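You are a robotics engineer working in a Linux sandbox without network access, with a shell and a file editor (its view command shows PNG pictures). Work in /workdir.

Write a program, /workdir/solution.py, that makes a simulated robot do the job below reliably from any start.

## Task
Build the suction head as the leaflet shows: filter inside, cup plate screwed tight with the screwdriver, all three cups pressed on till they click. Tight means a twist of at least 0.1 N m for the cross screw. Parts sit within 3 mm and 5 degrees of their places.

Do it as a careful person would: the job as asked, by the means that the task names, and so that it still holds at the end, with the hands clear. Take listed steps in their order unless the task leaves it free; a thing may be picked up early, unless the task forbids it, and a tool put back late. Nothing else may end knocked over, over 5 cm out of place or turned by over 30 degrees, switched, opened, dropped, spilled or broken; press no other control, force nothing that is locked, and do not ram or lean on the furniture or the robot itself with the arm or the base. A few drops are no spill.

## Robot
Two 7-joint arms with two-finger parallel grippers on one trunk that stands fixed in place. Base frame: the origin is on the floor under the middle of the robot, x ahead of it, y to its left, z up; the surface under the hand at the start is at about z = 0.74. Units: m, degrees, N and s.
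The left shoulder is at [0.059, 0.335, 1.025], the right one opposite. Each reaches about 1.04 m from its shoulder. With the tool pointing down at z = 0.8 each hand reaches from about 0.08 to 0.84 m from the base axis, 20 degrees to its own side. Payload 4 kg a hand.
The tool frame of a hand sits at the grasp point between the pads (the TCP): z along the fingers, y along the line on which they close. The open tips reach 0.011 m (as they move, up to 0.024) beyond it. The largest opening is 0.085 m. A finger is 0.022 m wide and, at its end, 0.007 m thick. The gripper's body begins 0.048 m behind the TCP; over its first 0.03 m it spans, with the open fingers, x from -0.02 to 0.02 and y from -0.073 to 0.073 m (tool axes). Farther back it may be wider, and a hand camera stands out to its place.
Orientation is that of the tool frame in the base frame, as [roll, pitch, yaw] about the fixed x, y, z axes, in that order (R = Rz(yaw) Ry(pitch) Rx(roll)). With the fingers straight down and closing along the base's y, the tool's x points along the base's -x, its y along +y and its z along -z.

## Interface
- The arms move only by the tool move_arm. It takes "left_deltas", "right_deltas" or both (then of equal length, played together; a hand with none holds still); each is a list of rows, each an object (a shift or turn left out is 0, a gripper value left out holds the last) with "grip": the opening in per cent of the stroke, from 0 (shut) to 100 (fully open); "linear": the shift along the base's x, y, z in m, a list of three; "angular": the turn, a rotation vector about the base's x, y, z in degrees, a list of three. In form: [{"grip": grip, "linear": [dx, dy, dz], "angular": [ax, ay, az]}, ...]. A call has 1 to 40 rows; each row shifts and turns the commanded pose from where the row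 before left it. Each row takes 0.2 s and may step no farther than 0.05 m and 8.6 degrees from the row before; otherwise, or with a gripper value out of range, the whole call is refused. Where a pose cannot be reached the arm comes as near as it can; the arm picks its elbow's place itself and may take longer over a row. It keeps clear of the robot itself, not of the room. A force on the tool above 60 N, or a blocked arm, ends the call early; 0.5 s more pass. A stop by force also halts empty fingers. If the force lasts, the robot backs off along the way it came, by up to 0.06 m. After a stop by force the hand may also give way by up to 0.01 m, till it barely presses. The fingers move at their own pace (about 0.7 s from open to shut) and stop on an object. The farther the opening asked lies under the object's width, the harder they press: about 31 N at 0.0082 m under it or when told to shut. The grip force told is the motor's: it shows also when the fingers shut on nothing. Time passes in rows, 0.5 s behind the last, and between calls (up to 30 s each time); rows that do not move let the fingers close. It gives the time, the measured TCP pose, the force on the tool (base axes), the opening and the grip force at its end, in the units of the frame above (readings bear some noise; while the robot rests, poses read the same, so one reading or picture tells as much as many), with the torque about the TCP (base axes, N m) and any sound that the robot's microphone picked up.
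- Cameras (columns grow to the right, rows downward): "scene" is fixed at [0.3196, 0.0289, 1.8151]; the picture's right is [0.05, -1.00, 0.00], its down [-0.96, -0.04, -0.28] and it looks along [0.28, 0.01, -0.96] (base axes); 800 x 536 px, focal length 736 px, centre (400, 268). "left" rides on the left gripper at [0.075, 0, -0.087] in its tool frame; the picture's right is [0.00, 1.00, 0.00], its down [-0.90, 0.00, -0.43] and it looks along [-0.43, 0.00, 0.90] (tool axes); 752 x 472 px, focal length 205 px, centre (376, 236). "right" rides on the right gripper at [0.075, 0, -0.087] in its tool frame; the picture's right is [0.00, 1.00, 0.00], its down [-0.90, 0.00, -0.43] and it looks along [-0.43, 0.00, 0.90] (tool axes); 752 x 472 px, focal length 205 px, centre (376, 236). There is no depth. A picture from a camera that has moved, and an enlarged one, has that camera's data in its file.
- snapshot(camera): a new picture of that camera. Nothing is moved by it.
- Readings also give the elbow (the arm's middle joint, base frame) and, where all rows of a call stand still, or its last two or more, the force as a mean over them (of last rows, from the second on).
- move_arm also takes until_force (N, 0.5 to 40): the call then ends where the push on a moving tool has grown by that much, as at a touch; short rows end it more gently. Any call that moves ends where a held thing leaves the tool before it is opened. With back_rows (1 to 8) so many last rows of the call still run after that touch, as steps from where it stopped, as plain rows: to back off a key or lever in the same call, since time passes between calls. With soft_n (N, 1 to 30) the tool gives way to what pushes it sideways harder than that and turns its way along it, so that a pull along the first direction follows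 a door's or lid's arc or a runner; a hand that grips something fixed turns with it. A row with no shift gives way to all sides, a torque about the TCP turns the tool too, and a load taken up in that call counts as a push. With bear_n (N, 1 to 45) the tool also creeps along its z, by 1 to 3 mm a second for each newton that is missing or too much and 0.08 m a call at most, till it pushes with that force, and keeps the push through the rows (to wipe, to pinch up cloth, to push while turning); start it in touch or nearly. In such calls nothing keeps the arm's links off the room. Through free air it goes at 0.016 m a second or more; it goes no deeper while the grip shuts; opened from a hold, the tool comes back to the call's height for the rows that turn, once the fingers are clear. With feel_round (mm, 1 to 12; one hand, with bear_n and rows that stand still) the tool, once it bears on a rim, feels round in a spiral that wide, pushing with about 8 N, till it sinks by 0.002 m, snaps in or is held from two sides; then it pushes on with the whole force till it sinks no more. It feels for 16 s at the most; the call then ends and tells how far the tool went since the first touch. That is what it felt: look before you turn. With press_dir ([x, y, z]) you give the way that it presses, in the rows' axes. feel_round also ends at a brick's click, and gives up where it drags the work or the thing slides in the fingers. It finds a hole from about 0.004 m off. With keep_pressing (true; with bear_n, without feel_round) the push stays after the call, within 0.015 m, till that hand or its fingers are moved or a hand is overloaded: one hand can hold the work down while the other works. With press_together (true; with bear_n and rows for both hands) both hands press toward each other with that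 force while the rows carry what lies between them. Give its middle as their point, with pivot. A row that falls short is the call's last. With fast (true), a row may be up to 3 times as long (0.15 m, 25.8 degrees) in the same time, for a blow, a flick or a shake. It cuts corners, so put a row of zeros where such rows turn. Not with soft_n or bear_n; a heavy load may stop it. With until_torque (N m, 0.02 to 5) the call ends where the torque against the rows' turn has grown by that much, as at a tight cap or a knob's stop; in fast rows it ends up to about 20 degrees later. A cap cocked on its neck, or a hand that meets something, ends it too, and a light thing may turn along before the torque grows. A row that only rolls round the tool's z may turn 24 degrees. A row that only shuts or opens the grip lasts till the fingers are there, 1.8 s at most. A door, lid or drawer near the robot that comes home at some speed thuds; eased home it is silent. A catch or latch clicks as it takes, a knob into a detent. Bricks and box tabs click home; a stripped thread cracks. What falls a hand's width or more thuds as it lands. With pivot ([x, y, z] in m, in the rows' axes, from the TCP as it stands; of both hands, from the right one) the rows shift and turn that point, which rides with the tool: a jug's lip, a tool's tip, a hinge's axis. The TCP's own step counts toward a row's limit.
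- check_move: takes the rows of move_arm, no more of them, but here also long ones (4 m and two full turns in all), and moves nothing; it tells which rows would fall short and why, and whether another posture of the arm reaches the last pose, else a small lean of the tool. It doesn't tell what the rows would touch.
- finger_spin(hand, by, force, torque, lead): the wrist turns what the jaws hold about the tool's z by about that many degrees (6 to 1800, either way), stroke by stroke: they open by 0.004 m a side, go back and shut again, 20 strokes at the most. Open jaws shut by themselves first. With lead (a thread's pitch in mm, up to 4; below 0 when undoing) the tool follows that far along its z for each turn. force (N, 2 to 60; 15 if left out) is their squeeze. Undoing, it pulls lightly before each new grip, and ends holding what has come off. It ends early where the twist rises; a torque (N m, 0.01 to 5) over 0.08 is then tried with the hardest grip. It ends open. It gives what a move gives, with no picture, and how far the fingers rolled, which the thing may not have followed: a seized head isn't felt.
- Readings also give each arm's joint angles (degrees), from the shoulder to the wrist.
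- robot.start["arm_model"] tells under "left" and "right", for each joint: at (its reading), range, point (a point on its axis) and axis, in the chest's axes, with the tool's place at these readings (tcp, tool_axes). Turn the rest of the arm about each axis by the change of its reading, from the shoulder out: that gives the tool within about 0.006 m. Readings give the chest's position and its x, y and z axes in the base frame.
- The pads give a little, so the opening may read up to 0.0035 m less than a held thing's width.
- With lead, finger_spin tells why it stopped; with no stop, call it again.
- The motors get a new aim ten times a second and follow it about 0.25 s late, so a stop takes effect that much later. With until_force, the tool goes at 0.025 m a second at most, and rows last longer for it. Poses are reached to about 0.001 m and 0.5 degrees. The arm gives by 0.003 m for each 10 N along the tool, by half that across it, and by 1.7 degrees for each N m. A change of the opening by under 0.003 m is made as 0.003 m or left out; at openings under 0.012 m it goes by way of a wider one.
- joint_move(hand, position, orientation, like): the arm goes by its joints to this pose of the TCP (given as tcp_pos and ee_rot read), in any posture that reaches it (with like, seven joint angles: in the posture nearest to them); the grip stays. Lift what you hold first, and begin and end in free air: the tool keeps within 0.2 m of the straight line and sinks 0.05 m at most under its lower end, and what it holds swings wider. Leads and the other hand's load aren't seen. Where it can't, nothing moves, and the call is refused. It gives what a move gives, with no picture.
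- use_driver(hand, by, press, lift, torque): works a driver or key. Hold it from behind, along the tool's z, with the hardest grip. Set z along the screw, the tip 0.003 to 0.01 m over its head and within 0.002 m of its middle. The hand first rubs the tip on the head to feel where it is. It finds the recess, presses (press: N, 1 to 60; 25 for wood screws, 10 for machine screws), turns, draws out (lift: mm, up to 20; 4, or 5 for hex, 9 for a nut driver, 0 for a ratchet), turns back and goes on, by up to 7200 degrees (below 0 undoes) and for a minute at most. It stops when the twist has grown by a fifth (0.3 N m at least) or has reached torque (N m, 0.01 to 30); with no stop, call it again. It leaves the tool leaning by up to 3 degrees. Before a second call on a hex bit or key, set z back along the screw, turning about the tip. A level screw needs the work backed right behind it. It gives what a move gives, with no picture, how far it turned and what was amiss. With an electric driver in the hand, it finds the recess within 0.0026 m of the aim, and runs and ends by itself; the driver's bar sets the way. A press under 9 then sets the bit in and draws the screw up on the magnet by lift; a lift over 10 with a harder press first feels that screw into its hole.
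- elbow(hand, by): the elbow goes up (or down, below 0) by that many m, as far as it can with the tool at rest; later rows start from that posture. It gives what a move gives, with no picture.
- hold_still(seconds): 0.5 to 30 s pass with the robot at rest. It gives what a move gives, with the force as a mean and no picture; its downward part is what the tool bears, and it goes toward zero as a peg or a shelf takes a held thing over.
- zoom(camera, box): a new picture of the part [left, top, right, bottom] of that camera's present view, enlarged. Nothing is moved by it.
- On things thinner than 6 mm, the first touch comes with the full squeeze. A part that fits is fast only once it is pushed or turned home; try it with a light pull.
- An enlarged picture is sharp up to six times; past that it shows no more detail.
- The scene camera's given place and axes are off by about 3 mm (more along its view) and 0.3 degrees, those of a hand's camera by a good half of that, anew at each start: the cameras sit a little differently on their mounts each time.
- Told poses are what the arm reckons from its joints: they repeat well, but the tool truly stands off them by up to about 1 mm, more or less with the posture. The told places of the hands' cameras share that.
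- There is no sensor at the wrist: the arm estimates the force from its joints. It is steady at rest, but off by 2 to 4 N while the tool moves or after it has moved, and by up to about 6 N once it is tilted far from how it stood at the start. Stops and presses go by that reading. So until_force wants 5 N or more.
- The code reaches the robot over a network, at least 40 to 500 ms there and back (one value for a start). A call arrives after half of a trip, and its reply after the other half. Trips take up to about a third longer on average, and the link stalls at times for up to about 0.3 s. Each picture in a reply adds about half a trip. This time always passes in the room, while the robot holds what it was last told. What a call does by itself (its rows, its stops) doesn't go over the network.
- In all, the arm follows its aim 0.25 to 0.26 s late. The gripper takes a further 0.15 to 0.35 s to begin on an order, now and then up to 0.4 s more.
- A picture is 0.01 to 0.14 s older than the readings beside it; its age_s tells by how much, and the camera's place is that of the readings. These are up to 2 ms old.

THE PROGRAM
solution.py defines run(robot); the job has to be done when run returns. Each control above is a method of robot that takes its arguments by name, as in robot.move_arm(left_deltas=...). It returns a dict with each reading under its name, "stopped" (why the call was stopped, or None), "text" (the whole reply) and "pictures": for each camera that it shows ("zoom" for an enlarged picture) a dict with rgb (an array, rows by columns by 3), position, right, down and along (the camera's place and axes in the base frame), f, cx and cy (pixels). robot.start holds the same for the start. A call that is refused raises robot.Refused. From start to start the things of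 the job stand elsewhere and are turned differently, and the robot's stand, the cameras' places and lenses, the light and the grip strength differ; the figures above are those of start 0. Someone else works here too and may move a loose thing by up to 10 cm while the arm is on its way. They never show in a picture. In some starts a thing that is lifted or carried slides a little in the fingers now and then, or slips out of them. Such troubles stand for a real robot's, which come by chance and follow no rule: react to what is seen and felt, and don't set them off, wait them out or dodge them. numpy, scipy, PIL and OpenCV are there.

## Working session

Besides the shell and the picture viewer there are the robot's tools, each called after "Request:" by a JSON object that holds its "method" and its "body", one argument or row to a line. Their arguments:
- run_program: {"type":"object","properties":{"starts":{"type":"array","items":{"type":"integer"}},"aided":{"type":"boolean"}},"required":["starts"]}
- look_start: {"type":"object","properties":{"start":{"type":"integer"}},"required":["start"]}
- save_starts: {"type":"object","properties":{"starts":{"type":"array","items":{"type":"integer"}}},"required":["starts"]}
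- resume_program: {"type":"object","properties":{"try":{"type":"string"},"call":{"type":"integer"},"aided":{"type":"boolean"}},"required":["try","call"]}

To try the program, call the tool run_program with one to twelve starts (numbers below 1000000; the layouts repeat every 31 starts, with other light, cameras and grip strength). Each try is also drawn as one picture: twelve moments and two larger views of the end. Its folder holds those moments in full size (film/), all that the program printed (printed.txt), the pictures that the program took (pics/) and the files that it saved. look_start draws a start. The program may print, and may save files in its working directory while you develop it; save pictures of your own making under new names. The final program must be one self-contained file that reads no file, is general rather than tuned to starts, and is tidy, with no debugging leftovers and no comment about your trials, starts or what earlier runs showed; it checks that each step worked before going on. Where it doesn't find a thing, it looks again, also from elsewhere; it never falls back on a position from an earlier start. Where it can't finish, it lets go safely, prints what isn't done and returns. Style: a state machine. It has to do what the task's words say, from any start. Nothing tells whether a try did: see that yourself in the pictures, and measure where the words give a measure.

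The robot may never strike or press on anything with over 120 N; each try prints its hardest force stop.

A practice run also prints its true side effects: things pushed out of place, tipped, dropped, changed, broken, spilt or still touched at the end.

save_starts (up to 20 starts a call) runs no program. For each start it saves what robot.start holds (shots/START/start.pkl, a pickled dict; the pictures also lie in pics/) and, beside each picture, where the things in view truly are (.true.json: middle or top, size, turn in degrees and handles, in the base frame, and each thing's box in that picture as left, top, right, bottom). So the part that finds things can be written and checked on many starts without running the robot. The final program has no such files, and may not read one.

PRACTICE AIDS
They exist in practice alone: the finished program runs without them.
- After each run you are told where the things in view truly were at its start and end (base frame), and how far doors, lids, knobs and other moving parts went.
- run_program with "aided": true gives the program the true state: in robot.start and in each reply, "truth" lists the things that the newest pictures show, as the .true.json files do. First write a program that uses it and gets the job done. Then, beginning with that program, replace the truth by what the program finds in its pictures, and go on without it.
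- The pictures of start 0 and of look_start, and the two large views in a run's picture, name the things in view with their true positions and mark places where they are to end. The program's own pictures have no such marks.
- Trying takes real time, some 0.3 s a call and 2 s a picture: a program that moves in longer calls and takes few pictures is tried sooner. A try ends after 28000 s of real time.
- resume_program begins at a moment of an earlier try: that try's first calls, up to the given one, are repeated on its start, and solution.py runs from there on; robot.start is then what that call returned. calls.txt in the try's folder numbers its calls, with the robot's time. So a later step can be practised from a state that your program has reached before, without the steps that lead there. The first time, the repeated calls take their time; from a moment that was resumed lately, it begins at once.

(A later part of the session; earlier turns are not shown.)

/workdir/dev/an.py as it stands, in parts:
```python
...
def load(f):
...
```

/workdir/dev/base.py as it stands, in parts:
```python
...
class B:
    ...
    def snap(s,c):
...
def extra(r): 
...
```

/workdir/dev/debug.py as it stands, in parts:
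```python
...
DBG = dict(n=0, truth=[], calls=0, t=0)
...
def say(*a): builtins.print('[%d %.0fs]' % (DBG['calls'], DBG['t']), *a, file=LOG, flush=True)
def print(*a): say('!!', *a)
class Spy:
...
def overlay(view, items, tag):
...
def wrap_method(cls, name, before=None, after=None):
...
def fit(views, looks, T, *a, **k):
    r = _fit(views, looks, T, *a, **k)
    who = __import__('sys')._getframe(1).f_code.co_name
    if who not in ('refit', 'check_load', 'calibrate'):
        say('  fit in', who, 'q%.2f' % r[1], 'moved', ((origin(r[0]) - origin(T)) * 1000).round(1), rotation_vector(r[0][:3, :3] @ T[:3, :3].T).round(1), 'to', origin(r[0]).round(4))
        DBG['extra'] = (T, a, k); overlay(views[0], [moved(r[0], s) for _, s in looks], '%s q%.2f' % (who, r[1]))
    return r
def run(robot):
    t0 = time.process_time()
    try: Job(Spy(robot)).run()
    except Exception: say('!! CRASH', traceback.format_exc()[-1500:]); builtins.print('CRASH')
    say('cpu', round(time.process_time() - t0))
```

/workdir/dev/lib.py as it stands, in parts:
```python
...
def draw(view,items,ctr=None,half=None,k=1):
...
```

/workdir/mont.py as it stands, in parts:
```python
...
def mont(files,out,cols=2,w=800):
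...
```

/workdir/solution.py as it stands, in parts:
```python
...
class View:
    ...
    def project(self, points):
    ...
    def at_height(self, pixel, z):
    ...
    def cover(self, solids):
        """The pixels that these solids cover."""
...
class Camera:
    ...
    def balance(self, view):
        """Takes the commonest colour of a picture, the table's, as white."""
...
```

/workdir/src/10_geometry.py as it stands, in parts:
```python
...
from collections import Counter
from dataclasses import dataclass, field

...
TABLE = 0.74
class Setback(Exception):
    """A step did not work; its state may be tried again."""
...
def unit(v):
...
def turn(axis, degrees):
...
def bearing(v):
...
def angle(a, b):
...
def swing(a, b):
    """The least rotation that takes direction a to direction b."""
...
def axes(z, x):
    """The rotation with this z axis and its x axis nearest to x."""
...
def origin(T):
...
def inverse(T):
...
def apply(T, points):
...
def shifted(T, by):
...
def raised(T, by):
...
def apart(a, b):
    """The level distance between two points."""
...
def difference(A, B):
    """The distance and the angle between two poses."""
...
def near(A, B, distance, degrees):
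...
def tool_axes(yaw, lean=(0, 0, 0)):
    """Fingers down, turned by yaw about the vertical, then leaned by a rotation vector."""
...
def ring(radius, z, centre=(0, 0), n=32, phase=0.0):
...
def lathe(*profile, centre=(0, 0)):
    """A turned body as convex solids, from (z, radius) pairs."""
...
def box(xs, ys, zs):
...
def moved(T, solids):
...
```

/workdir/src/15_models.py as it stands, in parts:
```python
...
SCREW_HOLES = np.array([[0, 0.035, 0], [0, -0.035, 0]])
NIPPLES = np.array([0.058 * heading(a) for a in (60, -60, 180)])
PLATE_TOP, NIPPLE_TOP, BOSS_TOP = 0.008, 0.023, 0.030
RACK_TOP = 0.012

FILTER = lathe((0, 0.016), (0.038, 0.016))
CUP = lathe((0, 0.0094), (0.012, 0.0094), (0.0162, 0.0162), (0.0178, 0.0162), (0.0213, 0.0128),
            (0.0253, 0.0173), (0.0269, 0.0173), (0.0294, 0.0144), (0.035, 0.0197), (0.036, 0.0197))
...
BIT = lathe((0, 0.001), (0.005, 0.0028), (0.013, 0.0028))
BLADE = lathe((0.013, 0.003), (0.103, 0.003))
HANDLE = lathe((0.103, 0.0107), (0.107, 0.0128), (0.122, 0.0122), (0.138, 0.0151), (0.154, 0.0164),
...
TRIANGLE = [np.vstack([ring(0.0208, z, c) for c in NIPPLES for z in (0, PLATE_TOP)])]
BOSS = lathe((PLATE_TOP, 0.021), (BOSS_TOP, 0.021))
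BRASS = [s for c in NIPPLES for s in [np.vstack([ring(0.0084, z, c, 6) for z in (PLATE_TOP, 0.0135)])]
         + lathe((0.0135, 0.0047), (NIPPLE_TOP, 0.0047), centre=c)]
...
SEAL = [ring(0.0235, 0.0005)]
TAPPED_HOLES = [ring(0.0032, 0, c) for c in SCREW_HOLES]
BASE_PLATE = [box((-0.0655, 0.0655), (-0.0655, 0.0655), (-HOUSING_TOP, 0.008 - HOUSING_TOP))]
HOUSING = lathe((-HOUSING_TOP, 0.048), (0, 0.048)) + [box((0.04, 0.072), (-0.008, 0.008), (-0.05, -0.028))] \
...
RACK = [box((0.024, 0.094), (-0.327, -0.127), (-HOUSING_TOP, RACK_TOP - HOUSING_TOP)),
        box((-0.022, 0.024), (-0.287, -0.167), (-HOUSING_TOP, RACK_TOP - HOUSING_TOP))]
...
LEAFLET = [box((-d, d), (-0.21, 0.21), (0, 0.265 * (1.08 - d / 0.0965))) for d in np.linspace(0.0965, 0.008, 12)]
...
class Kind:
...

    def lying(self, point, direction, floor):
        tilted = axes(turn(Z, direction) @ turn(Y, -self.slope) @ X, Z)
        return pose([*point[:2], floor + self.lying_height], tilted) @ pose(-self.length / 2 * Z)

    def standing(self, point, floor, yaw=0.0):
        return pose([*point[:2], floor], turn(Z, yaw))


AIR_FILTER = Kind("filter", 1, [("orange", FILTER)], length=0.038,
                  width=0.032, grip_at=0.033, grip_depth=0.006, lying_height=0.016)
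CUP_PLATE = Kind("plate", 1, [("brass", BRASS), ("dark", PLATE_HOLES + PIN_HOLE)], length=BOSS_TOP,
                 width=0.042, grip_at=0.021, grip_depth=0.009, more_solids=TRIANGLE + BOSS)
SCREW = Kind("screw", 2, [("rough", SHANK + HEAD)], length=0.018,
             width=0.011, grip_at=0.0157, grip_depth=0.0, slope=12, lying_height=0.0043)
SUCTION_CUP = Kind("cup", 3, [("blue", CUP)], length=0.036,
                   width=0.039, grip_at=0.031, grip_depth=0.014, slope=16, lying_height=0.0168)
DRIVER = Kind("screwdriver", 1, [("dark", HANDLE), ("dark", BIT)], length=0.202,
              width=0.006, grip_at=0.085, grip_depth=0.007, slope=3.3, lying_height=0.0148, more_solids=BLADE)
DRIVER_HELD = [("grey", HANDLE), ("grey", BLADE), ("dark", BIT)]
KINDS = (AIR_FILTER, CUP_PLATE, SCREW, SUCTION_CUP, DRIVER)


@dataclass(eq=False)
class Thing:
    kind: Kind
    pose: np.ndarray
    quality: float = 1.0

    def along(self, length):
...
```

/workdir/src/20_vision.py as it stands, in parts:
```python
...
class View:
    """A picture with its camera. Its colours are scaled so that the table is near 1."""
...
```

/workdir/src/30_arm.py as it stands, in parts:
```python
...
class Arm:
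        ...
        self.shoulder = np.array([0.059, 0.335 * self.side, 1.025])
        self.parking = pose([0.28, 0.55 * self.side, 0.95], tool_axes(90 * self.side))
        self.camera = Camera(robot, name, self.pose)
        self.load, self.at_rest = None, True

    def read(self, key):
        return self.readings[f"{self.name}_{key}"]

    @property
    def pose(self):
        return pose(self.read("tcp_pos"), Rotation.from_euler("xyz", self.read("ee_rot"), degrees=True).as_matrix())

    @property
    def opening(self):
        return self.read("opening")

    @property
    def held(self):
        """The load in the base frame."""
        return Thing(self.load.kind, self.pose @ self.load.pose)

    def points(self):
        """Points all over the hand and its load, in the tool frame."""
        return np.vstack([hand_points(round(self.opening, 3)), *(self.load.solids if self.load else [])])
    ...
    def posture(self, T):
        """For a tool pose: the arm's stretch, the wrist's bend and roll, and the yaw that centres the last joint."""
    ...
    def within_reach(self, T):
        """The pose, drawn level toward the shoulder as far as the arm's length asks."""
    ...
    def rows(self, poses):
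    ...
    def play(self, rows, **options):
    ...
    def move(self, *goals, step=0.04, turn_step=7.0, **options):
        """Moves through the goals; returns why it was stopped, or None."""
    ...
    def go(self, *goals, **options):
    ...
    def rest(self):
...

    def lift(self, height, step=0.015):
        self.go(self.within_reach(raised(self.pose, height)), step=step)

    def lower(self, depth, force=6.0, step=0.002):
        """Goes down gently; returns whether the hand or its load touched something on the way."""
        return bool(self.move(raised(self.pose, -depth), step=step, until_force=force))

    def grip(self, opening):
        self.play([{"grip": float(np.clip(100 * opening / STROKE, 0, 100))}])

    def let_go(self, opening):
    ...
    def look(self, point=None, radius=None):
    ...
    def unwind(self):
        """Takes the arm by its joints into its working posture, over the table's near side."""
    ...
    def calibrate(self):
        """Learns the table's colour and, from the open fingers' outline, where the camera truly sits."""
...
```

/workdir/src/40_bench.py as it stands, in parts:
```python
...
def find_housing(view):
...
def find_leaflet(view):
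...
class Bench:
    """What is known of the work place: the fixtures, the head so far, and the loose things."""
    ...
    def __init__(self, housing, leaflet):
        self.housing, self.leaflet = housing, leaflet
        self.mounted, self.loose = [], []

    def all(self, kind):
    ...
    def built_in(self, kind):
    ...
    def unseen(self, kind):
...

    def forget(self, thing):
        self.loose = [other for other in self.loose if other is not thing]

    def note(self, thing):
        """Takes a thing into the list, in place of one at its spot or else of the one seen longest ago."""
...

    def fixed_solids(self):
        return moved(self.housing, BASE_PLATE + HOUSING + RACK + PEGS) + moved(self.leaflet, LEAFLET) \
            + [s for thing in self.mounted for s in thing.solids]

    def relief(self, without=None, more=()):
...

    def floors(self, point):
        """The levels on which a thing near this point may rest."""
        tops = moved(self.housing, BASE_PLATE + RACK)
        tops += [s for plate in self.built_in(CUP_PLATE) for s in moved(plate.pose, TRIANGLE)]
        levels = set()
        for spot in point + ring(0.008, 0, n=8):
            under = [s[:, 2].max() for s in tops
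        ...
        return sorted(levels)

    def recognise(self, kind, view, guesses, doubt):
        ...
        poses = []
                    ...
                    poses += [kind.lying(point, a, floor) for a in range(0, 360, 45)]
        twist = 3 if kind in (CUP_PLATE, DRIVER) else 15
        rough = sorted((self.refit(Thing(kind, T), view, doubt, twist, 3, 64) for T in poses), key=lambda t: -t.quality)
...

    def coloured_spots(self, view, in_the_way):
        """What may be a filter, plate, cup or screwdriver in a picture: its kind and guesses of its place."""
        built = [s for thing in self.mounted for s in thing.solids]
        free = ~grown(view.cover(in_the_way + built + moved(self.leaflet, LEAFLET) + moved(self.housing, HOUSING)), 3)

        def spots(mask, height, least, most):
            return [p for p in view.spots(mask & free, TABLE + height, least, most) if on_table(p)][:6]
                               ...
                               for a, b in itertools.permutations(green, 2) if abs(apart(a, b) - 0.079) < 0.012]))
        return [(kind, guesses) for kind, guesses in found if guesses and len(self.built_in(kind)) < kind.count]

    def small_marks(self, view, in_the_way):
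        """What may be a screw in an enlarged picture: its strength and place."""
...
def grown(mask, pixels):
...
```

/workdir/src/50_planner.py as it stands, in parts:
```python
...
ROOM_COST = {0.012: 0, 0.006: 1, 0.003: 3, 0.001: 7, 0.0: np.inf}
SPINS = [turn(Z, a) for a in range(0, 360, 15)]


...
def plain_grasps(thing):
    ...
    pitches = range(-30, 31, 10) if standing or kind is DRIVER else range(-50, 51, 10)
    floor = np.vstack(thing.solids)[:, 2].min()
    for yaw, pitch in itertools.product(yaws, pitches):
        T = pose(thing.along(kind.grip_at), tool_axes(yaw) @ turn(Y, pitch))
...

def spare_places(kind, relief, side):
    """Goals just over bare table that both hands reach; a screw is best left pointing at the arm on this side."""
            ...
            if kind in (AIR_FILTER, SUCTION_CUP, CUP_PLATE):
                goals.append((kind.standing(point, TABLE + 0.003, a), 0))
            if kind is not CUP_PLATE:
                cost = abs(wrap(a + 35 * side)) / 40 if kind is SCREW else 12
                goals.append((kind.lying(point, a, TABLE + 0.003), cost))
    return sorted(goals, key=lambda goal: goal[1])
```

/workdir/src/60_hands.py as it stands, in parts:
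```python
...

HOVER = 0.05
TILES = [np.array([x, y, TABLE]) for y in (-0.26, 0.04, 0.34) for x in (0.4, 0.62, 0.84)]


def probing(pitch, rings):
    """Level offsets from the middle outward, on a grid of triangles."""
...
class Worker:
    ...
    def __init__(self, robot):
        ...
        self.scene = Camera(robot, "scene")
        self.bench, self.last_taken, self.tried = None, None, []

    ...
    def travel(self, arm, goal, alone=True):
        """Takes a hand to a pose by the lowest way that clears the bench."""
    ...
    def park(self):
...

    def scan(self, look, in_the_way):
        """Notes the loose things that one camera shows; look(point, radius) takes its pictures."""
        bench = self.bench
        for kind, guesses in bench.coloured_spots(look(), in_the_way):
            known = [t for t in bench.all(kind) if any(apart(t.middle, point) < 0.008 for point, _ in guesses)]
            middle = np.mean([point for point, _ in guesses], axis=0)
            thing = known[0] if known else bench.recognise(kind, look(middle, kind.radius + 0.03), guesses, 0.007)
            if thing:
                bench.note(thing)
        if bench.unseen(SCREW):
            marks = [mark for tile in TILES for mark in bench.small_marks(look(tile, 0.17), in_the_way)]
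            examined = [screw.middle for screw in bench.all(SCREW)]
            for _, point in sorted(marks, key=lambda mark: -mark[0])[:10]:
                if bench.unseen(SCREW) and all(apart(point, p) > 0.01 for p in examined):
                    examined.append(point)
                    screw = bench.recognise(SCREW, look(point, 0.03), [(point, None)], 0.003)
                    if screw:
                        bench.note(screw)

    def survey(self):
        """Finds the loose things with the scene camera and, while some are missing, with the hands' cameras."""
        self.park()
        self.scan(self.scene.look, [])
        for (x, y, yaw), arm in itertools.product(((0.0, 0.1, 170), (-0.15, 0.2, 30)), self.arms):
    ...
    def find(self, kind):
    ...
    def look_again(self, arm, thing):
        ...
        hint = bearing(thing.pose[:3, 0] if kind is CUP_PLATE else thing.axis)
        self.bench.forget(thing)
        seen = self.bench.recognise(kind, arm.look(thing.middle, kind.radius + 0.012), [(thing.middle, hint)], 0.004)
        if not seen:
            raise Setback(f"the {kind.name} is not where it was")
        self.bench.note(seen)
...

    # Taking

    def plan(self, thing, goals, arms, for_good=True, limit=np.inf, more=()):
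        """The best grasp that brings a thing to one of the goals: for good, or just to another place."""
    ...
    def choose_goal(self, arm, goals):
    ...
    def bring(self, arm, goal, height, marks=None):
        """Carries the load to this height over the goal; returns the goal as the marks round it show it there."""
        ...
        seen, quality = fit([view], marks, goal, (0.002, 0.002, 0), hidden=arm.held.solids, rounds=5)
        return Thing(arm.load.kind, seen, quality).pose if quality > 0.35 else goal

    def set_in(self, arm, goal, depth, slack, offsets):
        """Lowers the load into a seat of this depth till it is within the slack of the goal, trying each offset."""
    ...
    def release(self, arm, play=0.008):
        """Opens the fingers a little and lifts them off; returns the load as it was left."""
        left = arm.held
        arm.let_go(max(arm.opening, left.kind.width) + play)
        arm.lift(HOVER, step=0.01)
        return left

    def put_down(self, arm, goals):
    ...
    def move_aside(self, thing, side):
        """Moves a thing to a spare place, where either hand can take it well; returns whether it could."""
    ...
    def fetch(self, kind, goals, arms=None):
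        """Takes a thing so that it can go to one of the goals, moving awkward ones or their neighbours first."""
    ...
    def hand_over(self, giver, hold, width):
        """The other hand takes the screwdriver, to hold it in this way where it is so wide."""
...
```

```bash
cd /workdir && cat > dev/b2.py <<'E'
from lib import *
def view_of(f):
    d=pickle.load(open(f,'rb')); v=View.__new__(View); v.__dict__.update(d['view']); v.rgb=v.rgb.astype(np.float32); return v,d
ims=[]
for f in sorted(glob.glob('/workdir/runs/022_start[0123]/dbg/*_screwdriver.pkl')):
    if 'hand' not in f: continue
    v,d=view_of(f)
    tip=d['items'][1][0][:32].mean(0); end=d['items'][0][-1][32:].mean(0); neck=d['items'][0][0][:32].mean(0)
    for p in (tip,neck,end):
        ims.append(draw(v,d['items'],p,0.02,300))
mont(ims[:18],'/workdir/v/a.png',6,300)
E
cd dev && python3 b2.py; grep -h "see.*screwdriver" ../runs/022_start*/log.txt | cut -c1-150
```

```text
[37 41s]   see(scene) screwdriver q0.59 at [ 0.5485 -0.1302  0.7548] tilt 87
[313 437s]   see(hand) screwdriver q0.57 at [ 0.5501 -0.1269  0.7548] tilt 87 | off [-0.9  1.1 -0.2] tilt 0 yaw -81.0
[446 1032s]   see(scene) screwdriver q0.59 at [ 0.5479 -0.1273  0.7548] tilt 87
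[37 56s]   see(scene) screwdriver q0.65 at [ 0.4821 -0.014   0.7548] tilt 87
[316 469s]   see(hand) screwdriver q0.63 at [ 0.4819 -0.0164  0.7548] tilt 87 | off [-1.1 -1.4 -0.2] tilt 0 yaw -84.0
[37 42s]   see(scene) screwdriver q0.61 at [ 0.5245 -0.1791  0.7548] tilt 87
[468 637s]   see(hand) screwdriver q0.58 at [ 0.5247 -0.1766  0.7548] tilt 87 | off [-0.3  0.4 -0.2] tilt 0 yaw -66.0
[668 1787s]   see(scene) screwdriver q0.61 at [ 0.5248 -0.1771  0.7548] tilt 87
[914 2139s]   see(hand) screwdriver q0.51 at [ 0.524  -0.1743  0.7548] tilt 87 | off [-2.   0.7 -0.2] tilt 0 yaw -66.0
[926 2148s]   see(hand) screwdriver q0.41 at [ 0.5221 -0.1685  0.7548] tilt 87
[936 2159s]   see(hand) screwdriver q0.60 at [ 0.5249 -0.1749  0.7548] tilt 87 | off [-1.1  0.1 -0.2] tilt 0 yaw -66.0
[37 42s]   see(scene) screwdriver q0.58 at [ 0.543  -0.0189  0.7548] tilt 87
[346 492s]   see(hand) screwdriver q0.54 at [ 0.5438 -0.0184  0.7548] tilt 87 | off [ 0.8  1.6 -0.2] tilt 0 yaw -102.0
```

View /workdir/v/a.png

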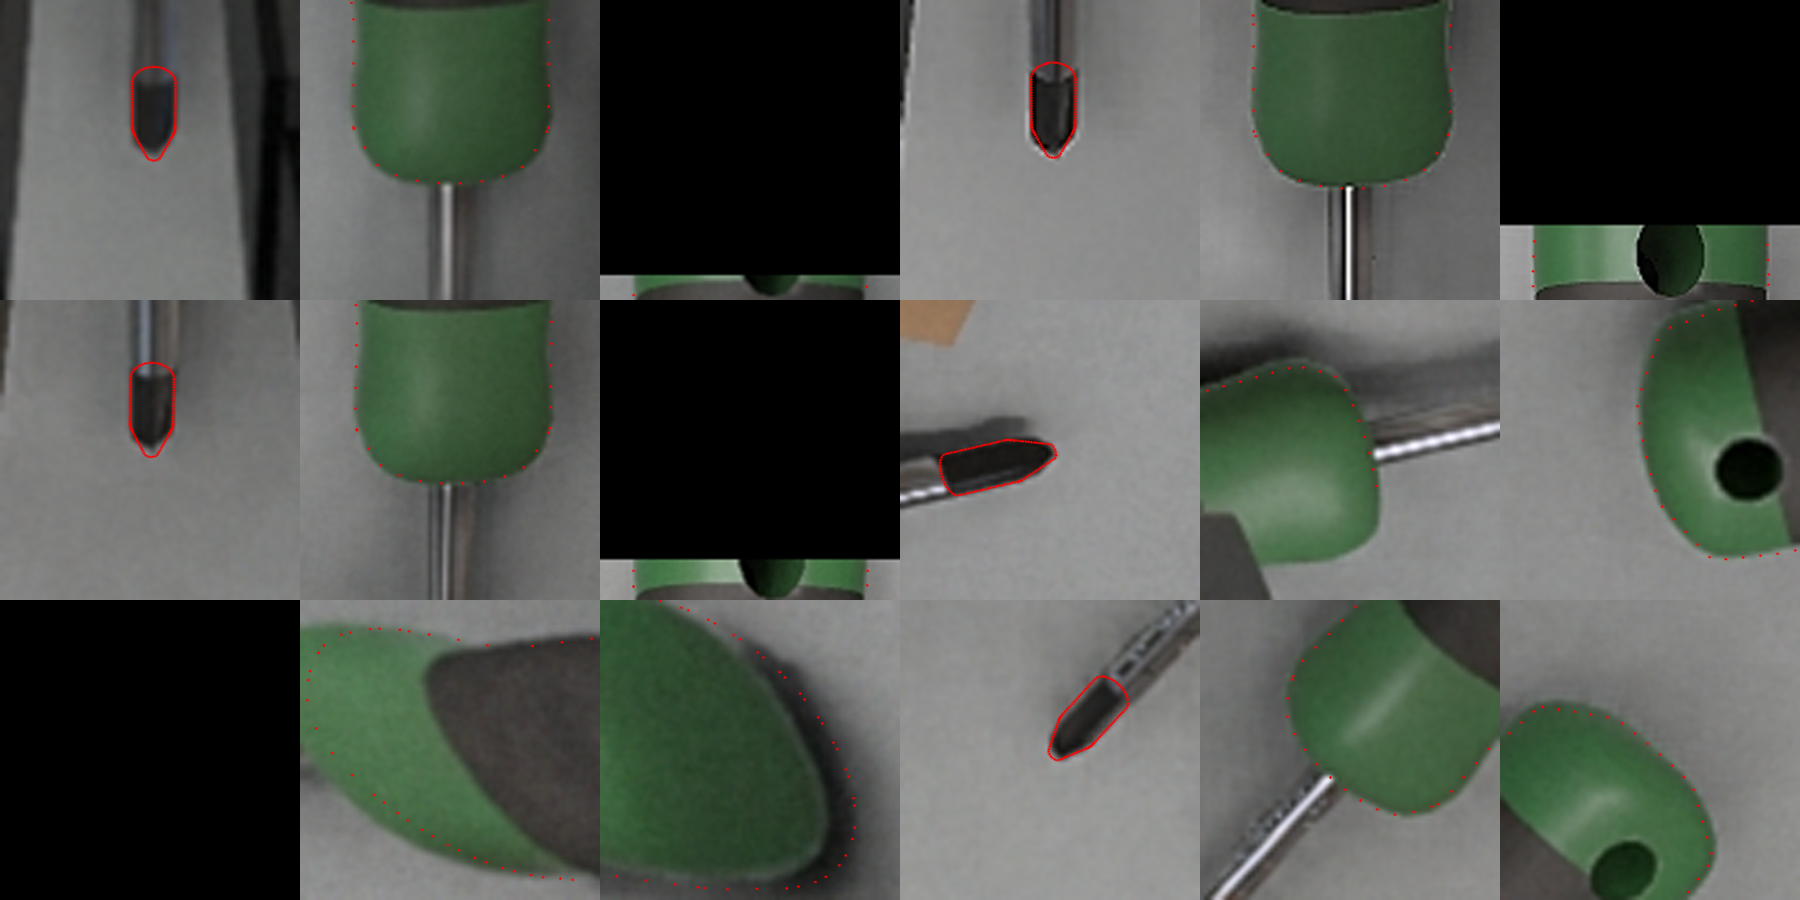

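```bash
cd /workdir && cp -r src src_v1 && python3 - <<'E'
import re
def sub(f, a, b, n=1):
    s = open(f).read(); assert s.count(a) >= 1, (f, a); open(f, 'w').write(s.replace(a, b, n))
m='src/15_models.py'
sub(m, '''BLADE = lathe(''', '''WINGS = [np.vstack([box((-r, r), (-w, w), [z]) for z, r, w in ((0, 6e-4, 3e-4), (0.0045, 0.0028, 3e-4), (0.013, 0.0028, 0.0012))])
         @ turn(Z, a) for a in (0, 90)]
BLADE = lathe(''')
sub(m, '''KINDS = (AIR_FILTER, CUP_PLATE, SCREW, SUCTION_CUP, DRIVER)
''', '''KINDS = (AIR_FILTER, CUP_PLATE, SCREW, SUCTION_CUP, DRIVER)

# What shows of a part in its seat.
SEATED_LOOKS = {AIR_FILTER: [("orange", lathe((FILTER_DEPTH, 0.016), (0.038, 0.016)))],
                SCREW: [("grey", [ring(0.0044, 0.018)]), ("grey", [ring(0.0028, 0.018)]),
                        ("grey", lathe((0.014, 0.0053), (0.017, 0.0053), (0.018, 0.0044)))],
                CUP_PLATE: CUP_PLATE.looks, SUCTION_CUP: SUCTION_CUP.looks}
''')
sub(m, '''RACK_TOP = 0.012
''', '''RACK_TOP = 0.012
FILTER_DEPTH, CUP_SEAT, LOOSE_CUP = 0.024, 0.013, 0.021
''')

a='src/30_arm.py'
sub(a, '''    def lift(self, height, step=0.015):
        self.go(self.within_reach(raised(self.pose, height)), step=step)
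''', '''    def lift(self, height, step=0.015):
        """Goes up; after a press, a first move only takes up the slack."""
        goal = self.within_reach(raised(self.pose, height))
        if self.move(goal, step=step):
            self.go(goal, step=step)
''')
sub(a, '''    def grip(self, opening):''', '''    def press(self, force):
        """Presses downward; returns whether something was heard to snap."""
        return "snap" in self.play([{}] * 6, bear_n=force, press_dir=[0, 0, -1])["text"]

    def twist(self, point, axis, degrees, pace):
        """Presses along an axis and turns clockwise about it; returns the angle turned if the twist rose, else None."""
        step = pose(point, turn(axis, -pace)) @ pose(-point)
        for done in np.arange(0, degrees, 30 * pace):
            start, count = self.pose, min(30, round((degrees - done) / pace))
            poses = [np.linalg.matrix_power(step, k + 1) @ start for k in range(count)]
            stop = self.play(self.rows(poses), bear_n=10, press_dir=(-axis).tolist(), until_torque=0.4)["stopped"]
            if stop and "torque" not in stop:
                raise Setback(f"the {self.name} hand was stopped: {stop}")
            if stop:
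                return done + difference(start, self.pose)[1]
        return None

    def grip(self, opening):''')

b='src/40_bench.py'
s=open(b).read()
i=s.index('    def floors(self, point):'); j=s.index('        twist = 3 if kind in')
s=s[:i]+'''    def tops(self, kind):
        """The solids on which a thing may rest: the low ones, and those of the head."""
        if not self.built_in(CUP_PLATE):
            head = HOUSING[:1]
        else:
            head = TRIANGLE + BOSS + [ring(0.002, LOOSE_CUP, c) for c in NIPPLES if kind is SUCTION_CUP]
        return moved(self.housing, BASE_PLATE + RACK), moved(self.housing, head)

    def floors(self, kind, point):
        """The levels on which a thing may rest at this place."""
        def inside(solid):
            return cv2.pointPolygonTest(cv2.convexHull(solid[:, :2].astype(np.float32)), point[:2].tolist(), True)

        low, high = self.tops(kind)
        levels = {round(solid[:, 2].max(), 4) for solid in low + high if inside(solid) > -0.008}
        return levels if any(inside(solid) > 0.008 for solid in low) else levels | {TABLE}

    def footings(self, kind, view, point):
        """Where a thing may rest that seems to be at this point over the table."""
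        height, pixel = point[2] - TABLE, view.project(point)
        levels = {round(solid[:, 2].max(), 4) for tops in self.tops(kind) for solid in tops} | {TABLE}
        feet = {level: view.at_height(pixel, level + height) - height * Z for level in sorted(levels)}
        return [foot for level, foot in feet.items() if level in self.floors(kind, foot)]

    def recognise(self, kind, view, guesses, doubt):
        """The resting thing that fits the picture best, or None. A guess is a footing and a hint of the direction."""
        poses = []
        for foot, hint in guesses:
            if kind in (AIR_FILTER, SUCTION_CUP):
                poses.append(kind.standing(foot))
            if kind is SUCTION_CUP:
                poses.append(pose(foot + kind.length * Z, turn(X, 180)))
            if kind is CUP_PLATE:
                poses += [kind.standing(foot, hint + a) for a in (0, 120, 240)]
            else:
                poses += [kind.lying(foot, a) for a in ([hint] if kind is DRIVER else range(0, 360, 45))]
'''+s[j:]
i=s.index('    def coloured_spots('); j=s.index('        def spots(mask')
s=s[:i]+'''    def coloured_spots(self, view, in_the_way):
        """What may be a filter, plate, cup or screwdriver in a picture: its kind and guesses of its place."""
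        cups = [s for cup in self.built_in(SUCTION_CUP) for s in cup.solids]
        free = ~grown(view.cover(in_the_way + cups + moved(self.leaflet, LEAFLET)), 3)

'''+s[j:]
s=s.replace('''        return [(kind, guesses) for kind, guesses in found if guesses and len(self.built_in(kind)) < kind.count]
''','''        found = [(kind, [(foot, hint) for point, hint in guesses for foot in self.footings(kind, view, point)])
                 for kind, guesses in found if len(self.built_in(kind)) < kind.count]
        return [(kind, guesses) for kind, guesses in found if guesses]
''')
s=s.replace('''    def fixed_solids(self):''','''    def seats(self, kind):
        """The poses in which the parts of a kind belong; the screws as they stand before they are driven."""
        places = {AIR_FILTER: [-FILTER_DEPTH * Z], CUP_PLATE: [0 * Z], SCREW: SCREW_HOLES, SUCTION_CUP: NIPPLES + CUP_SEAT * Z}
        return [self.housing @ pose(place) for place in places[kind]]

    def free_seats(self, kind):
        return [seat for seat in self.seats(kind)
                if all(apart(origin(seat), thing.middle) > 0.02 for thing in self.built_in(kind))]

    def fixed_solids(self):''')
open(b,'w').write(s)

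sub(m, '''    def lying(self, point, direction, floor):
        tilted = axes(turn(Z, direction) @ turn(Y, -self.slope) @ X, Z)
        return pose([*point[:2], floor + self.lying_height], tilted) @ pose(-self.length / 2 * Z)

    def standing(self, point, floor, yaw=0.0):
        return pose([*point[:2], floor], turn(Z, yaw))
''', '''    def lying(self, foot, direction):
        tilted = axes(turn(Z, direction) @ turn(Y, -self.slope) @ X, Z)
        return pose(foot + self.lying_height * Z, tilted) @ pose(-self.length / 2 * Z)

    def standing(self, foot, yaw=0.0):
        return pose(foot, turn(Z, yaw))
''')
sub(m, '''    @property
    def solids(self):
        return moved(self.pose, self.kind.solids)
''', '''    @property
    def solids(self):
        return moved(self.pose, self.kind.solids)

    @property
    def floor(self):
        return np.vstack(self.solids)[:, 2].min()
''')
p='src/50_planner.py'
sub(p, '''    floor = np.vstack(thing.solids)[:, 2].min()
''', '''    floor = thing.floor
''')
sub(p, 'kind.standing(point, TABLE + 0.003, a)', 'kind.standing(point + 0.003 * Z, a)')
sub(p, 'kind.lying(point, a, TABLE + 0.003)', 'kind.lying(point + 0.003 * Z, a)')

h='src/60_hands.py'
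s=open(h).read()
i=s.index('    def scan(self'); j=s.index('    def survey(self')
s=s[:i]+'''    def scan(self, look, in_the_way):
        """Notes the loose things that one camera shows; look(point, radius) takes its pictures."""
        bench = self.bench
        for kind, guesses in bench.coloured_spots(look(), in_the_way):
            known = [t for t in bench.all(kind) if any(apart(t.middle, foot) < 0.008 for foot, _ in guesses)]
            middle = np.mean([foot for foot, _ in guesses], axis=0) + 0.02 * Z
            thing = known[0] if known else bench.recognise(kind, look(middle, kind.radius + 0.03), guesses, 0.007)
            if thing:
                bench.note(thing)
        if bench.unseen(SCREW):
            marks = [mark for tile in TILES for mark in bench.small_marks(look(tile, 0.17), in_the_way)]
            examined, screws = [screw.middle for screw in bench.all(SCREW)], []
            for _, point in sorted(marks, key=lambda mark: -mark[0])[:10]:
                if sum(screw.quality > 0.42 for screw in screws) < bench.unseen(SCREW) \\
                        and all(apart(point, p) > 0.01 for p in examined):
                    examined.append(point)
                    view = look(point, 0.03)
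                    guesses = [(foot, None) for foot in bench.footings(SCREW, view, point)]
                    screws += filter(None, [guesses and bench.recognise(SCREW, view, guesses, 0.003)])
            for screw in sorted(screws, key=bench.trust, reverse=True)[:bench.unseen(SCREW)]:
                bench.note(screw)

'''+s[j:]
s=s.replace('''        self.bench.forget(thing)
        seen = self.bench.recognise(kind, arm.look(thing.middle, kind.radius + 0.012), [(thing.middle, hint)], 0.004)
        if not seen:
''','''        floors = [floor for floor in self.bench.floors(kind, thing.middle) if abs(floor - thing.floor) < 0.02]
        guesses = [(np.append(thing.middle[:2], floor), hint) for floor in floors or [thing.floor]]
        self.bench.forget(thing)
        seen = self.bench.recognise(kind, arm.look(thing.middle, kind.radius + 0.012), guesses, 0.004)
        if not seen:
            self.bench.misses.append(thing.middle)
''')
s=s.replace('''    # Taking
''','''    def confirm(self, kind, seats):
        """Looks which of these seats hold their part, and records those; returns whether the kind is complete."""
        self.park()
        view = self.scene.look(origin(self.bench.housing), 0.1)
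        self.bench.mounted = [thing for thing in self.bench.mounted if thing.kind is not kind]
        for seat in seats:
            seen, quality = fit([view], SEATED_LOOKS[kind], seat, (0.002, 0.002, 0), rounds=5)
            if quality > 0.4 and apart(origin(seen), origin(seat)) < 0.003:
                self.bench.mounted.append(Thing(kind, seat))
        return not self.bench.free_seats(kind)

    # Taking
''')
s=s.replace('''        return Thing(arm.load.kind, seen, quality).pose if quality > 0.35 else goal''','''        return seen if quality > 0.35 else goal''')
s=s.replace('''        """Opens the fingers a little and lifts them off; returns the load as it was left."""
        left = arm.held
        arm.let_go(max(arm.opening, left.kind.width) + play)
        arm.lift(HOVER, step=0.01)
        return left
''','''        """Opens the fingers a little and lifts them off."""
        arm.let_go(max(arm.opening, arm.load.kind.width) + play)
        arm.lift(HOVER, step=0.01)
''')
s+='''
    # Driving

    def driver_axes(self, arm, head):
        """How to hold the screwdriver at a stroke's start: upright, or leaning as far as the arm's length asks."""
        boss = apply(self.bench.housing, (BOSS_TOP + 0.015) * Z)
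        toward = np.cross(Z, unit((arm.shoulder - head) * [1, 1, 0]))
        yaw = arm.posture(pose(head + 0.16 * Z, tool_axes(0)))[3] + STROKE_TURN / 2 + 5
        R = tool_axes(yaw) @ arm.load.pose[:3, :3]
        for lean in range(12):
            leaning = swing(R[:, 2], turn(toward, lean) @ Z) @ R
            poses = [pose(boss, leaning)] + [pose(head, leaning @ turn(Z, -a)) for a in range(0, STROKE_TURN + 1, 45)]
            if all(arm.posture(T @ inverse(arm.load.pose))[0] < 0.725 for T in poses):
                break
        return leaning

    def find_bit(self, arm, R):
        """Measures where the bit is: by a touch on the plate's boss, and in a picture with the boss behind it."""
        boss = apply(self.bench.housing, BOSS_TOP * Z)
        self.travel(arm, pose(boss + 0.012 * Z, R) @ inverse(arm.load.pose))
        for _ in range(3):
            if not arm.lower(0.025, 5, 0.001):
                raise Setback("the bit does not touch the plate")
            excess = origin(arm.held.pose)[2] - boss[2]
            arm.load = Thing(DRIVER, arm.load.pose @ pose(-excess * Z))
            if abs(excess) < 0.0006:
                break
        arm.lift(0.01)
        view, held = arm.look(origin(arm.held.pose), 0.03), arm.held.pose
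        starts = [held @ pose(held[:3, :3].T @ arm.pose[:3, 0] * x, turn(Z, a)) for x in (0, -0.004, 0.004) for a in (0, 45)]
        seen, quality = max((fit([view], [("dark", WINGS)], T, (0.002, 0.0015, 0), (0, 0, 20), arm.pose[:3, :3],
                                 moved(T, BLADE)) for T in starts), key=lambda result: result[1])
        if quality < 0.4:
            raise Setback("the bit does not show where it should be")
        tip = apply(inverse(arm.pose), origin(seen))
        arm.load = Thing(DRIVER, pose(tip, swing(arm.load.axis, arm.load.along(0.165) - tip) @ arm.load.pose[:3, :3]))

    def set_bit(self, arm, head, R):
        """Lowers the bit into the recess of the screw head at this point."""
        arm.go(*[pose(head + height * Z, R) @ inverse(arm.load.pose) for height in (0.022, 0.005)], step=0.012)
        arm.rest()
        miss = (head - origin(arm.held.pose)) * [1, 1, 0]
        if np.linalg.norm(miss) > 0.0005:
            arm.go(shifted(arm.pose, miss - 0.001 * Z))
        arm.lower(0.016, 5, 0.001)

    def drive(self, arm, seat):
        """Drives the screw in this seat, stroke by stroke, till its head is down and the twist rises."""
        hole = apply(seat, SCREW.length * Z)
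        if id(seat) not in self.heads:
            self.travel(arm, pose(hole + 0.03 * Z, self.driver_axes(arm, hole)) @ inverse(arm.load.pose))
            seen, quality = fit([arm.look(hole, 0.03)], SEATED_LOOKS[SCREW], seat, (0.002, 0.002, 0),
                                hidden=arm.held.solids, rounds=5)
            if quality < 0.4:
                raise Setback("the screw does not show in its hole")
            self.heads[id(seat)] = apply(seen, SCREW.length * Z)
        for _ in range(14):
            self.find_bit(arm, self.driver_axes(arm, hole))
            R = self.driver_axes(arm, hole)
            self.set_bit(arm, self.heads[id(seat)], R)
            pace = 8.2 if hole[2] - origin(arm.held.pose)[2] < 0.0072 else 3.0
            risen = arm.twist(hole, R[:, 2], STROKE_TURN, pace)
            tight = risen is not None and hole[2] - origin(arm.held.pose)[2] > 0.0078 \\
                and arm.twist(hole, R[:, 2], 18, 2.0) is not None
            arm.go(shifted(arm.pose, 0.03 * R[:, 2]), step=0.006) if False else arm.lift(0.03, step=0.006)
            if tight:
                return
        raise Setback("the screw does not get tight")
'''
s=s.replace('''            arm.go(shifted(arm.pose, 0.03 * R[:, 2]), step=0.006) if False else arm.lift(0.03, step=0.006)''','''            arm.lift(0.03, step=0.006)''')
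s=s.replace('HOVER = 0.05\n','HOVER = 0.05\nSTROKE_TURN = 270\n')
s=s.replace('self.bench, self.last_taken, self.tried = None, None, []','self.bench, self.last_taken, self.tried, self.heads = None, None, [], {}')
s=s.replace('id(seat)','key').replace('''        hole = apply(seat, SCREW.length * Z)
        if key not''','''        hole = apply(seat, SCREW.length * Z)
        key = tuple(hole)
        if key not''')
open(h,'w').write(s)
sub(b, '''        self.mounted, self.loose = [], []
''', '''        self.mounted, self.loose, self.misses = [], [], []
''')
sub(b, '''    def forget(self, thing):''', '''    def trust(self, thing):
        """How well a thing was seen, less for each close look that found nothing there."""
        return thing.quality - 0.2 * sum(apart(thing.middle, miss) < 0.01 for miss in self.misses)

    def forget(self, thing):''')
sub(h, 'sum(screw.quality > 0.42 for screw in screws)', 'sum(bench.trust(screw) > 0.42 for screw in screws)')
E
cat > src/70_job.py <<'E'

# ---------------------------------------------------------------------- the job

HANDOVER = pose([0.42, -0.06, 0.805], axes([0, 1, 1], Z))
HANDLE_HOLD = inverse(pose(0.155 * Z, axes(-Z, Y)))


class Job(Worker):
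    """The state machine. Each state returns the next one; after a Setback it is entered anew by way of recover."""
    PATIENCE = 16

    def __init__(self, robot):
        super().__init__(robot)
        self.interrupted, self.felt_home, self.tight = None, {CUP_PLATE: [], SUCTION_CUP: []}, 0
        self.driver_home, self.blade_hold = None, None

    def run(self):
        state, visits = self.get_ready, Counter()
        while state:
            visits[state] += 1
            if visits[state] > self.PATIENCE:
                state = self.give_up
            try:
                following = state()
            except Setback as setback:
                print(f"{state.__name__}: {setback}")
                if state != self.recover:
                    self.interrupted, visits[self.recover] = state, 0
                following = self.recover
            state = following

    def get_ready(self):
        for arm in self.arms:
            arm.unwind()
            arm.calibrate()
            arm.go(raised(arm.pose, 0.09), arm.parking)
        return self.find_fixtures

    def find_fixtures(self):
        if self.bench:
            self.park()
        self.scene.balance(self.scene.look(np.array([0.5, 0.05, TABLE]), 0.15))
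        view = self.scene.look()
        housing, leaflet = find_housing(view), find_leaflet(view)
        if housing is None or leaflet is None:
            raise Setback("the housing or the leaflet is not to be seen")
        looks = [("red", SEAL), ("dark", TAPPED_HOLES)]
        housing, _ = fit([self.scene.look(origin(housing), 0.06)], looks, housing, (0.002, 0.002, 0))
        self.bench = Bench(housing, leaflet)
        places = []
        for yaw in (60, 240):
            self.travel(self.left, pose(origin(housing) + 0.07 * Z, tool_axes(yaw)))
            T, quality = fit([self.left.look(origin(housing), 0.06)], looks, housing, (0.006, 0.006, 0), (0, 0, 2), rounds=5)
            if quality < 0.4:
                raise Setback("the housing is not where it seemed to be")
            places.append(T)
        error = np.mean([origin(T) for T in places], axis=0) - origin(housing)
        yaw = np.mean([bearing(T[:3, 0]) for T in places])
        self.scene.error = self.scene.error + error
        self.bench = Bench(pose(origin(housing) + error, turn(Z, yaw)), shifted(leaflet, error))
        return self.insert_filter

    def insert_filter(self):
        seats = self.bench.seats(AIR_FILTER)
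        if self.confirm(AIR_FILTER, seats):
            return self.clear_round_housing
        goals = spun(seats)
        arm = self.fetch(AIR_FILTER, goals)
        goal = self.bring(arm, self.choose_goal(arm, goals), 0.045, [("red", moved(pose(FILTER_DEPTH * Z), SEAL))])
        self.set_in(arm, goal, FILTER_DEPTH, 0.004, probing(0.0015, 2))
        self.release(arm)
        return self.insert_filter

    def clear_round_housing(self):
        """Moves away the screws and cups that the growing head would overhang."""
        self.survey()
        bench = self.bench
        head = moved(bench.housing, CUP_PLATE.solids) + [s for seat in bench.seats(SUCTION_CUP) for s in moved(seat, CUP)]
        for thing in bench.all(SCREW) + bench.all(SUCTION_CUP):
            places = spare_places(thing.kind, bench.relief(), 1)
            if apart(thing.middle, origin(bench.housing)) < 0.16:
                now, later = (self.plan(thing, places, self.arms, False, more=more) for more in ((), head))
                if now and (not later or later.cost > now.cost + 2.5) and self.move_aside(thing, 1):
                    return self.clear_round_housing
        return self.seat_plate

    def seat_plate(self):
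        if self.confirm(CUP_PLATE, self.felt_home[CUP_PLATE]):
            return self.stand_screw
        goal = self.bench.housing
        arm = self.fetch(CUP_PLATE, [(goal, 0)])
        self.bring(arm, goal, 0.035)
        self.set_in(arm, goal, 0.014, 0.0025, probing(0.0012, 2))
        self.felt_home[CUP_PLATE] = [goal]
        self.bench.mounted.append(Thing(CUP_PLATE, goal))
        self.release(arm)
        return self.seat_plate

    def stand_screw(self):
        if self.confirm(SCREW, self.bench.seats(SCREW)):
            return self.take_driver
        goals = spun([raised(seat, 0.002) for seat in self.bench.free_seats(SCREW)])
        arm = self.fetch(SCREW, goals)
        if abs(arm.opening - SCREW.width) > 0.002:
            raise Setback("the screw is not held by its head")
        goal = self.bring(arm, self.choose_goal(arm, goals), 0.016, [("dark", [ring(0.0034, PLATE_TOP - 0.0025)])])
        self.set_in(arm, goal, PLATE_TOP - 0.002, 0.003, probing(0.0012, 2))
        self.release(arm, 0.005)
        return self.stand_screw

    def take_driver(self):
        """The right hand lifts the screwdriver by its blade, and the left takes its handle from behind."""
        giver = self.fetch(DRIVER, [(HANDOVER, 0)], [self.right])
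        if self.driver_home is None:
            self.driver_home = self.last_taken.pose
        self.blade_hold = giver.load.pose
        self.travel(giver, HANDOVER @ inverse(giver.load.pose))
        self.hand_over(giver, HANDLE_HOLD, 0.031)
        return self.tighten

    def tighten(self):
        if not self.left.load:
            return self.take_driver
        self.drive(self.left, self.bench.seats(SCREW)[self.tight])
        self.tight += 1
        return self.tighten if self.tight < SCREW.count else self.return_driver

    def return_driver(self):
        goals = [(raised(self.driver_home, 0.003), 0)]
        if self.left.load:
            self.travel(self.left, HANDOVER @ inverse(self.left.load.pose))
            self.hand_over(self.left, self.blade_hold, DRIVER.width)
            self.put_down(self.right, goals)
        driver, home = self.find(DRIVER)[0], Thing(DRIVER, self.driver_home)
        if apart(driver.middle, home.middle) < 0.015 and angle(driver.axis, home.axis) < 10:
            return self.press_cup
        self.put_down(self.fetch(DRIVER, goals), goals)
        return self.return_driver

    def press_cup(self):
        if self.confirm(SUCTION_CUP, self.felt_home[SUCTION_CUP]):
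            print("The suction head is built.")
            return None
        goals = spun(self.bench.free_seats(SUCTION_CUP))
        arm = self.fetch(SUCTION_CUP, goals)
        seat = self.choose_goal(arm, goals)
        nipple = moved(pose(-NIPPLES[0] - CUP_SEAT * Z), BRASS[1:2]) + lathe((-0.005, 0.0078), (0.0005, 0.0078))
        self.set_in(arm, self.bring(arm, seat, 0.032, [("brass", nipple)]), 0.01, 0.012, [np.zeros(3)])
        if not any(arm.press(force) for force in (14, 20, 27)):
            raise Setback("the cup does not click")
        self.bench.mounted.append(Thing(SUCTION_CUP, seat))
        self.felt_home[SUCTION_CUP] = [cup.pose for cup in self.bench.built_in(SUCTION_CUP)]
        self.release(arm, 0.012)
        return self.press_cup

    def recover(self):
        """Lifts the hands clear and frees them; only a screwdriver in working hold is kept."""
        for arm in sorted(self.arms, key=lambda arm: bool(arm.load)):
            if self.bench and not near(arm.pose, arm.parking, 0.01, 5):
                arm.lift(HOVER if not arm.load else 0.03)
            if arm.load and arm.load.kind is not DRIVER:
                self.put_down(arm, spare_places(arm.load.kind, self.bench.relief(), arm.side))
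            elif arm.load and not near(arm.load.pose, HANDLE_HOLD, 0.05, 30):
                home = self.last_taken.pose if self.driver_home is None else self.driver_home
                self.put_down(arm, [(raised(home, 0.003), 0)])
        return self.interrupted

    def give_up(self):
        """Leaves the hands empty and clear, and tells what is not done."""
        if self.driver_home is not None:
            with suppress(Setback):
                self.return_driver()
        for arm in self.arms:
            with suppress(Setback):
                if arm.load:
                    arm.lower(arm.held.floor - TABLE + 0.005, step=0.005)
                    self.release(arm)
        if self.bench:
            with suppress(Setback):
                self.park()
        for kind in (AIR_FILTER, CUP_PLATE, SCREW, SUCTION_CUP):
            missing = len(self.bench.free_seats(kind)) if self.bench else kind.count
            if missing:
                print(f"Not done: {missing} x {kind.name} not in place.")
        if self.tight < SCREW.count:
            print(f"Not done: {SCREW.count - self.tight} x screw not tight.")


def run(robot):
    Job(robot).run()
E
python3 - <<'E'
def sub(f, a, b, n=1):
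    s = open(f).read(); assert s.count(a) >= 1, (f, a); open(f, 'w').write(s.replace(a, b, n))
sub('/workdir/src/10_geometry.py','from dataclasses import','from contextlib import suppress\nfrom dataclasses import')
p='/workdir/src/50_planner.py'
sub(p,'SPINS = [turn(Z, a) for a in range(0, 360, 15)]\n','')
sub(p,'def spare_places(','''def spun(seats):
    """Goals for a round part: the seats, turned any way."""
    return [(seat @ pose(rotation=turn(Z, a)), 0) for seat in seats for a in range(0, 360, 15)]


def spare_places(''')
d='/workdir/dev/debug.py'
sub(d,'''def run(robot):
    t0 = time.process_time()
    try: Job(Spy(robot)).run()''','''def enc(x):
    if isinstance(x, Thing): return ('Thing', x.kind.name, x.pose, x.quality)
    if isinstance(x, Kind): return ('Kind', x.name)
    if isinstance(x, View): return ('View', {**x.__dict__, 'shades': {}, 'rgb': x.rgb.astype(np.float16)})
    if isinstance(x, Bench): return ('Bench', enc(x.__dict__))
    if isinstance(x, list): return [enc(y) for y in x]
    if isinstance(x, dict): return {enc(k): enc(v) for k, v in x.items()}
    return x
def dec(x):
    K = {k.name: k for k in KINDS}
    if isinstance(x, tuple) and isinstance(x[0], str):
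        if x[0] == 'Thing': return Thing(K[x[1]], x[2], x[3])
        if x[0] == 'Kind': return K[x[1]]
        if x[0] == 'View': v = View.__new__(View); v.__dict__.update(x[1]); v.rgb = v.rgb.astype(np.float32); return v
        if x[0] == 'Bench': b = Bench(None, None); b.__dict__.update(dec(x[1])); return b
    if isinstance(x, list): return [dec(y) for y in x]
    if isinstance(x, dict): return {dec(k): dec(v) for k, v in x.items()}
    return x
def dump(job, name):
    os.makedirs('states', exist_ok=True)
    d = {k: enc(v) for k, v in job.__dict__.items() if k not in ('left', 'right', 'arms', 'scene', 'interrupted')}
    cams = [(c.white, c.error) for c in (job.scene, job.left.camera, job.right.camera)]
    pickle.dump(dict(job=d, cams=cams, loads=[enc(a.load) for a in job.arms], state=name), open('states/%d_%s.pkl' % (DBG['calls'], name), 'wb'))
    say('STATE', name)
STATES = 'insert_filter clear_round_housing seat_plate stand_screw take_driver tighten return_driver press_cup give_up'.split()
for _n in STATES: wrap_method(Job, _n, lambda s, _n=_n: dump(s, _n))
RESUME = None
def restore(robot):
    import base64, zlib
    call, blob = RESUME; d = pickle.loads(zlib.decompress(base64.b64decode(blob)))
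    job = Job(Spy(robot)); job.__dict__.update(dec(d['job'])); DBG['calls'] = call + 3
    for c, (w, e) in zip((job.scene, job.left.camera, job.right.camera), d['cams']): c.white, c.error = w, e
    for a, l in zip(job.arms, d['loads']): a.load = dec(l); a.at_rest = False
    job.get_ready = getattr(job, d['state'])
    return job
def tipinfo(arm): return ((origin(arm.held.pose) - DBG['hole']) * 1000).round(1) if arm.load else None
wrap_method(Worker, 'drive', lambda s, arm, seat: DBG.update(hole=apply(seat, SCREW.length * Z)))
wrap_method(Worker, 'find_bit', None, lambda s, r, arm, R: arm.load and (say('  bit', (origin(arm.load.pose) * 1000).round(1), 'q', DBG.pop('qs', None), 'lean %.0f' % angle(R[:, 2], Z), arm.read('joint angles')),
            overlay(DBG['view'], [arm.held.solids[-2:]], 'bit')))
wrap_method(Worker, 'set_bit', None, lambda s, r, arm, *a: say('   touch', tipinfo(arm)))
wrap_method(Arm, 'twist', None, lambda arm, r, p, ax, deg, pace: say('   twist', deg, pace, r, tipinfo(arm), arm.read('wrist_force'), 'j7', arm.read('joint angles')[6]))
wrap_method(Arm, 'press', None, lambda arm, r, f: say('   press', f, r, arm.read('wrist_force'), arm.load and origin(arm.held.pose).round(4)))
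def run(robot):
    t0 = time.process_time()
    try: (restore(robot) if RESUME else Job(Spy(robot))).run()''')
sub(d,'''    if who not in ('refit', 'check_load', 'calibrate'):''','''    if who == '<genexpr>': DBG.setdefault('qs', []).append(round(r[1], 2))
    elif who not in ('refit', 'check_load', 'calibrate'):''')
E
cat > resume.sh <<'E'
#!/bin/bash
# resume.sh RUN CALL [extra.py]
cd /workdir
python3 - "$1" "$2" > /tmp/res.py <<'P'
import sys,glob,base64,zlib
f=sorted(glob.glob('/workdir/runs/%s/states/%s_*.pkl'%tuple(sys.argv[1:3])))[-1]
print('RESUME = (%s, %r)'%(sys.argv[2], base64.b64encode(zlib.compress(open(f,'rb').read())).decode()))
P
[ -n "$3" ] && cat "$3" >> /tmp/res.py
./build.sh /tmp/res.py
E
chmod +x resume.sh; ./build.sh; python3 -m pyflakes solution.py 2>/dev/null | head; python3 - <<'E'
import json,glob
for s in range(21):
    try:
        t=json.load(open(glob.glob(f'/workdir/shots/{s}/pics/*scene.true.json')[0]))
    except Exception as e: print(s,e); continue
    t=t if isinstance(t,list) else t.get('things',t)
    print(s,[ (u['name'],u.get('centre') or u.get('top')) for u in t if 'hous' in u['name'] or 'leaf' in u['name']])
E
```

```text
1739 solution.py
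0 []
1 []
2 []
3 []
4 []
5 []
6 []
7 []
8 []
9 []
10 []
11 []
12 [('leaflet', [0.896, 0.07, 0.873])]
13 []
14 []
15 []
16 [('leaflet', [0.861, 0.217, 0.873])]
17 []
18 []
19 []
20 []
```

```bash
cd /workdir/dev && python3 - <<'E'
from lib import *
for s in range(21):
    st=pickle.load(open(f'/workdir/shots/{s}/start.pkl','rb')); p=st['pictures']['scene']
    v=View(p,np.median(p['rgb'][350:500,200:600].reshape(-1,3),0)); T=find_housing(v)
    print(s,None if T is None else origin(T)[:2].round(2),end='; ')
E
```

```text
0 [0.59 0.09]; 1 [0.65 0.13]; 2 [0.6  0.04]; 3 [0.65 0.14]; 4 [0.65 0.09]; 5 [0.6  0.19]; 6 [0.6  0.14]; 7 [0.65 0.09]; 8 [ 0.6  -0.01]; 9 [0.6  0.04]; 10 [0.66 0.04]; 11 [0.6  0.09]; 12 [0.6  0.09]; 13 [0.65 0.14]; 14 [0.6  0.14]; 15 [0.65 0.04]; 16 [0.6  0.09]; 17 [0.6  0.09]; 18 [0.6  0.09]; 19 [0.6  0.19]; 20 [0.65 0.09]; 
```

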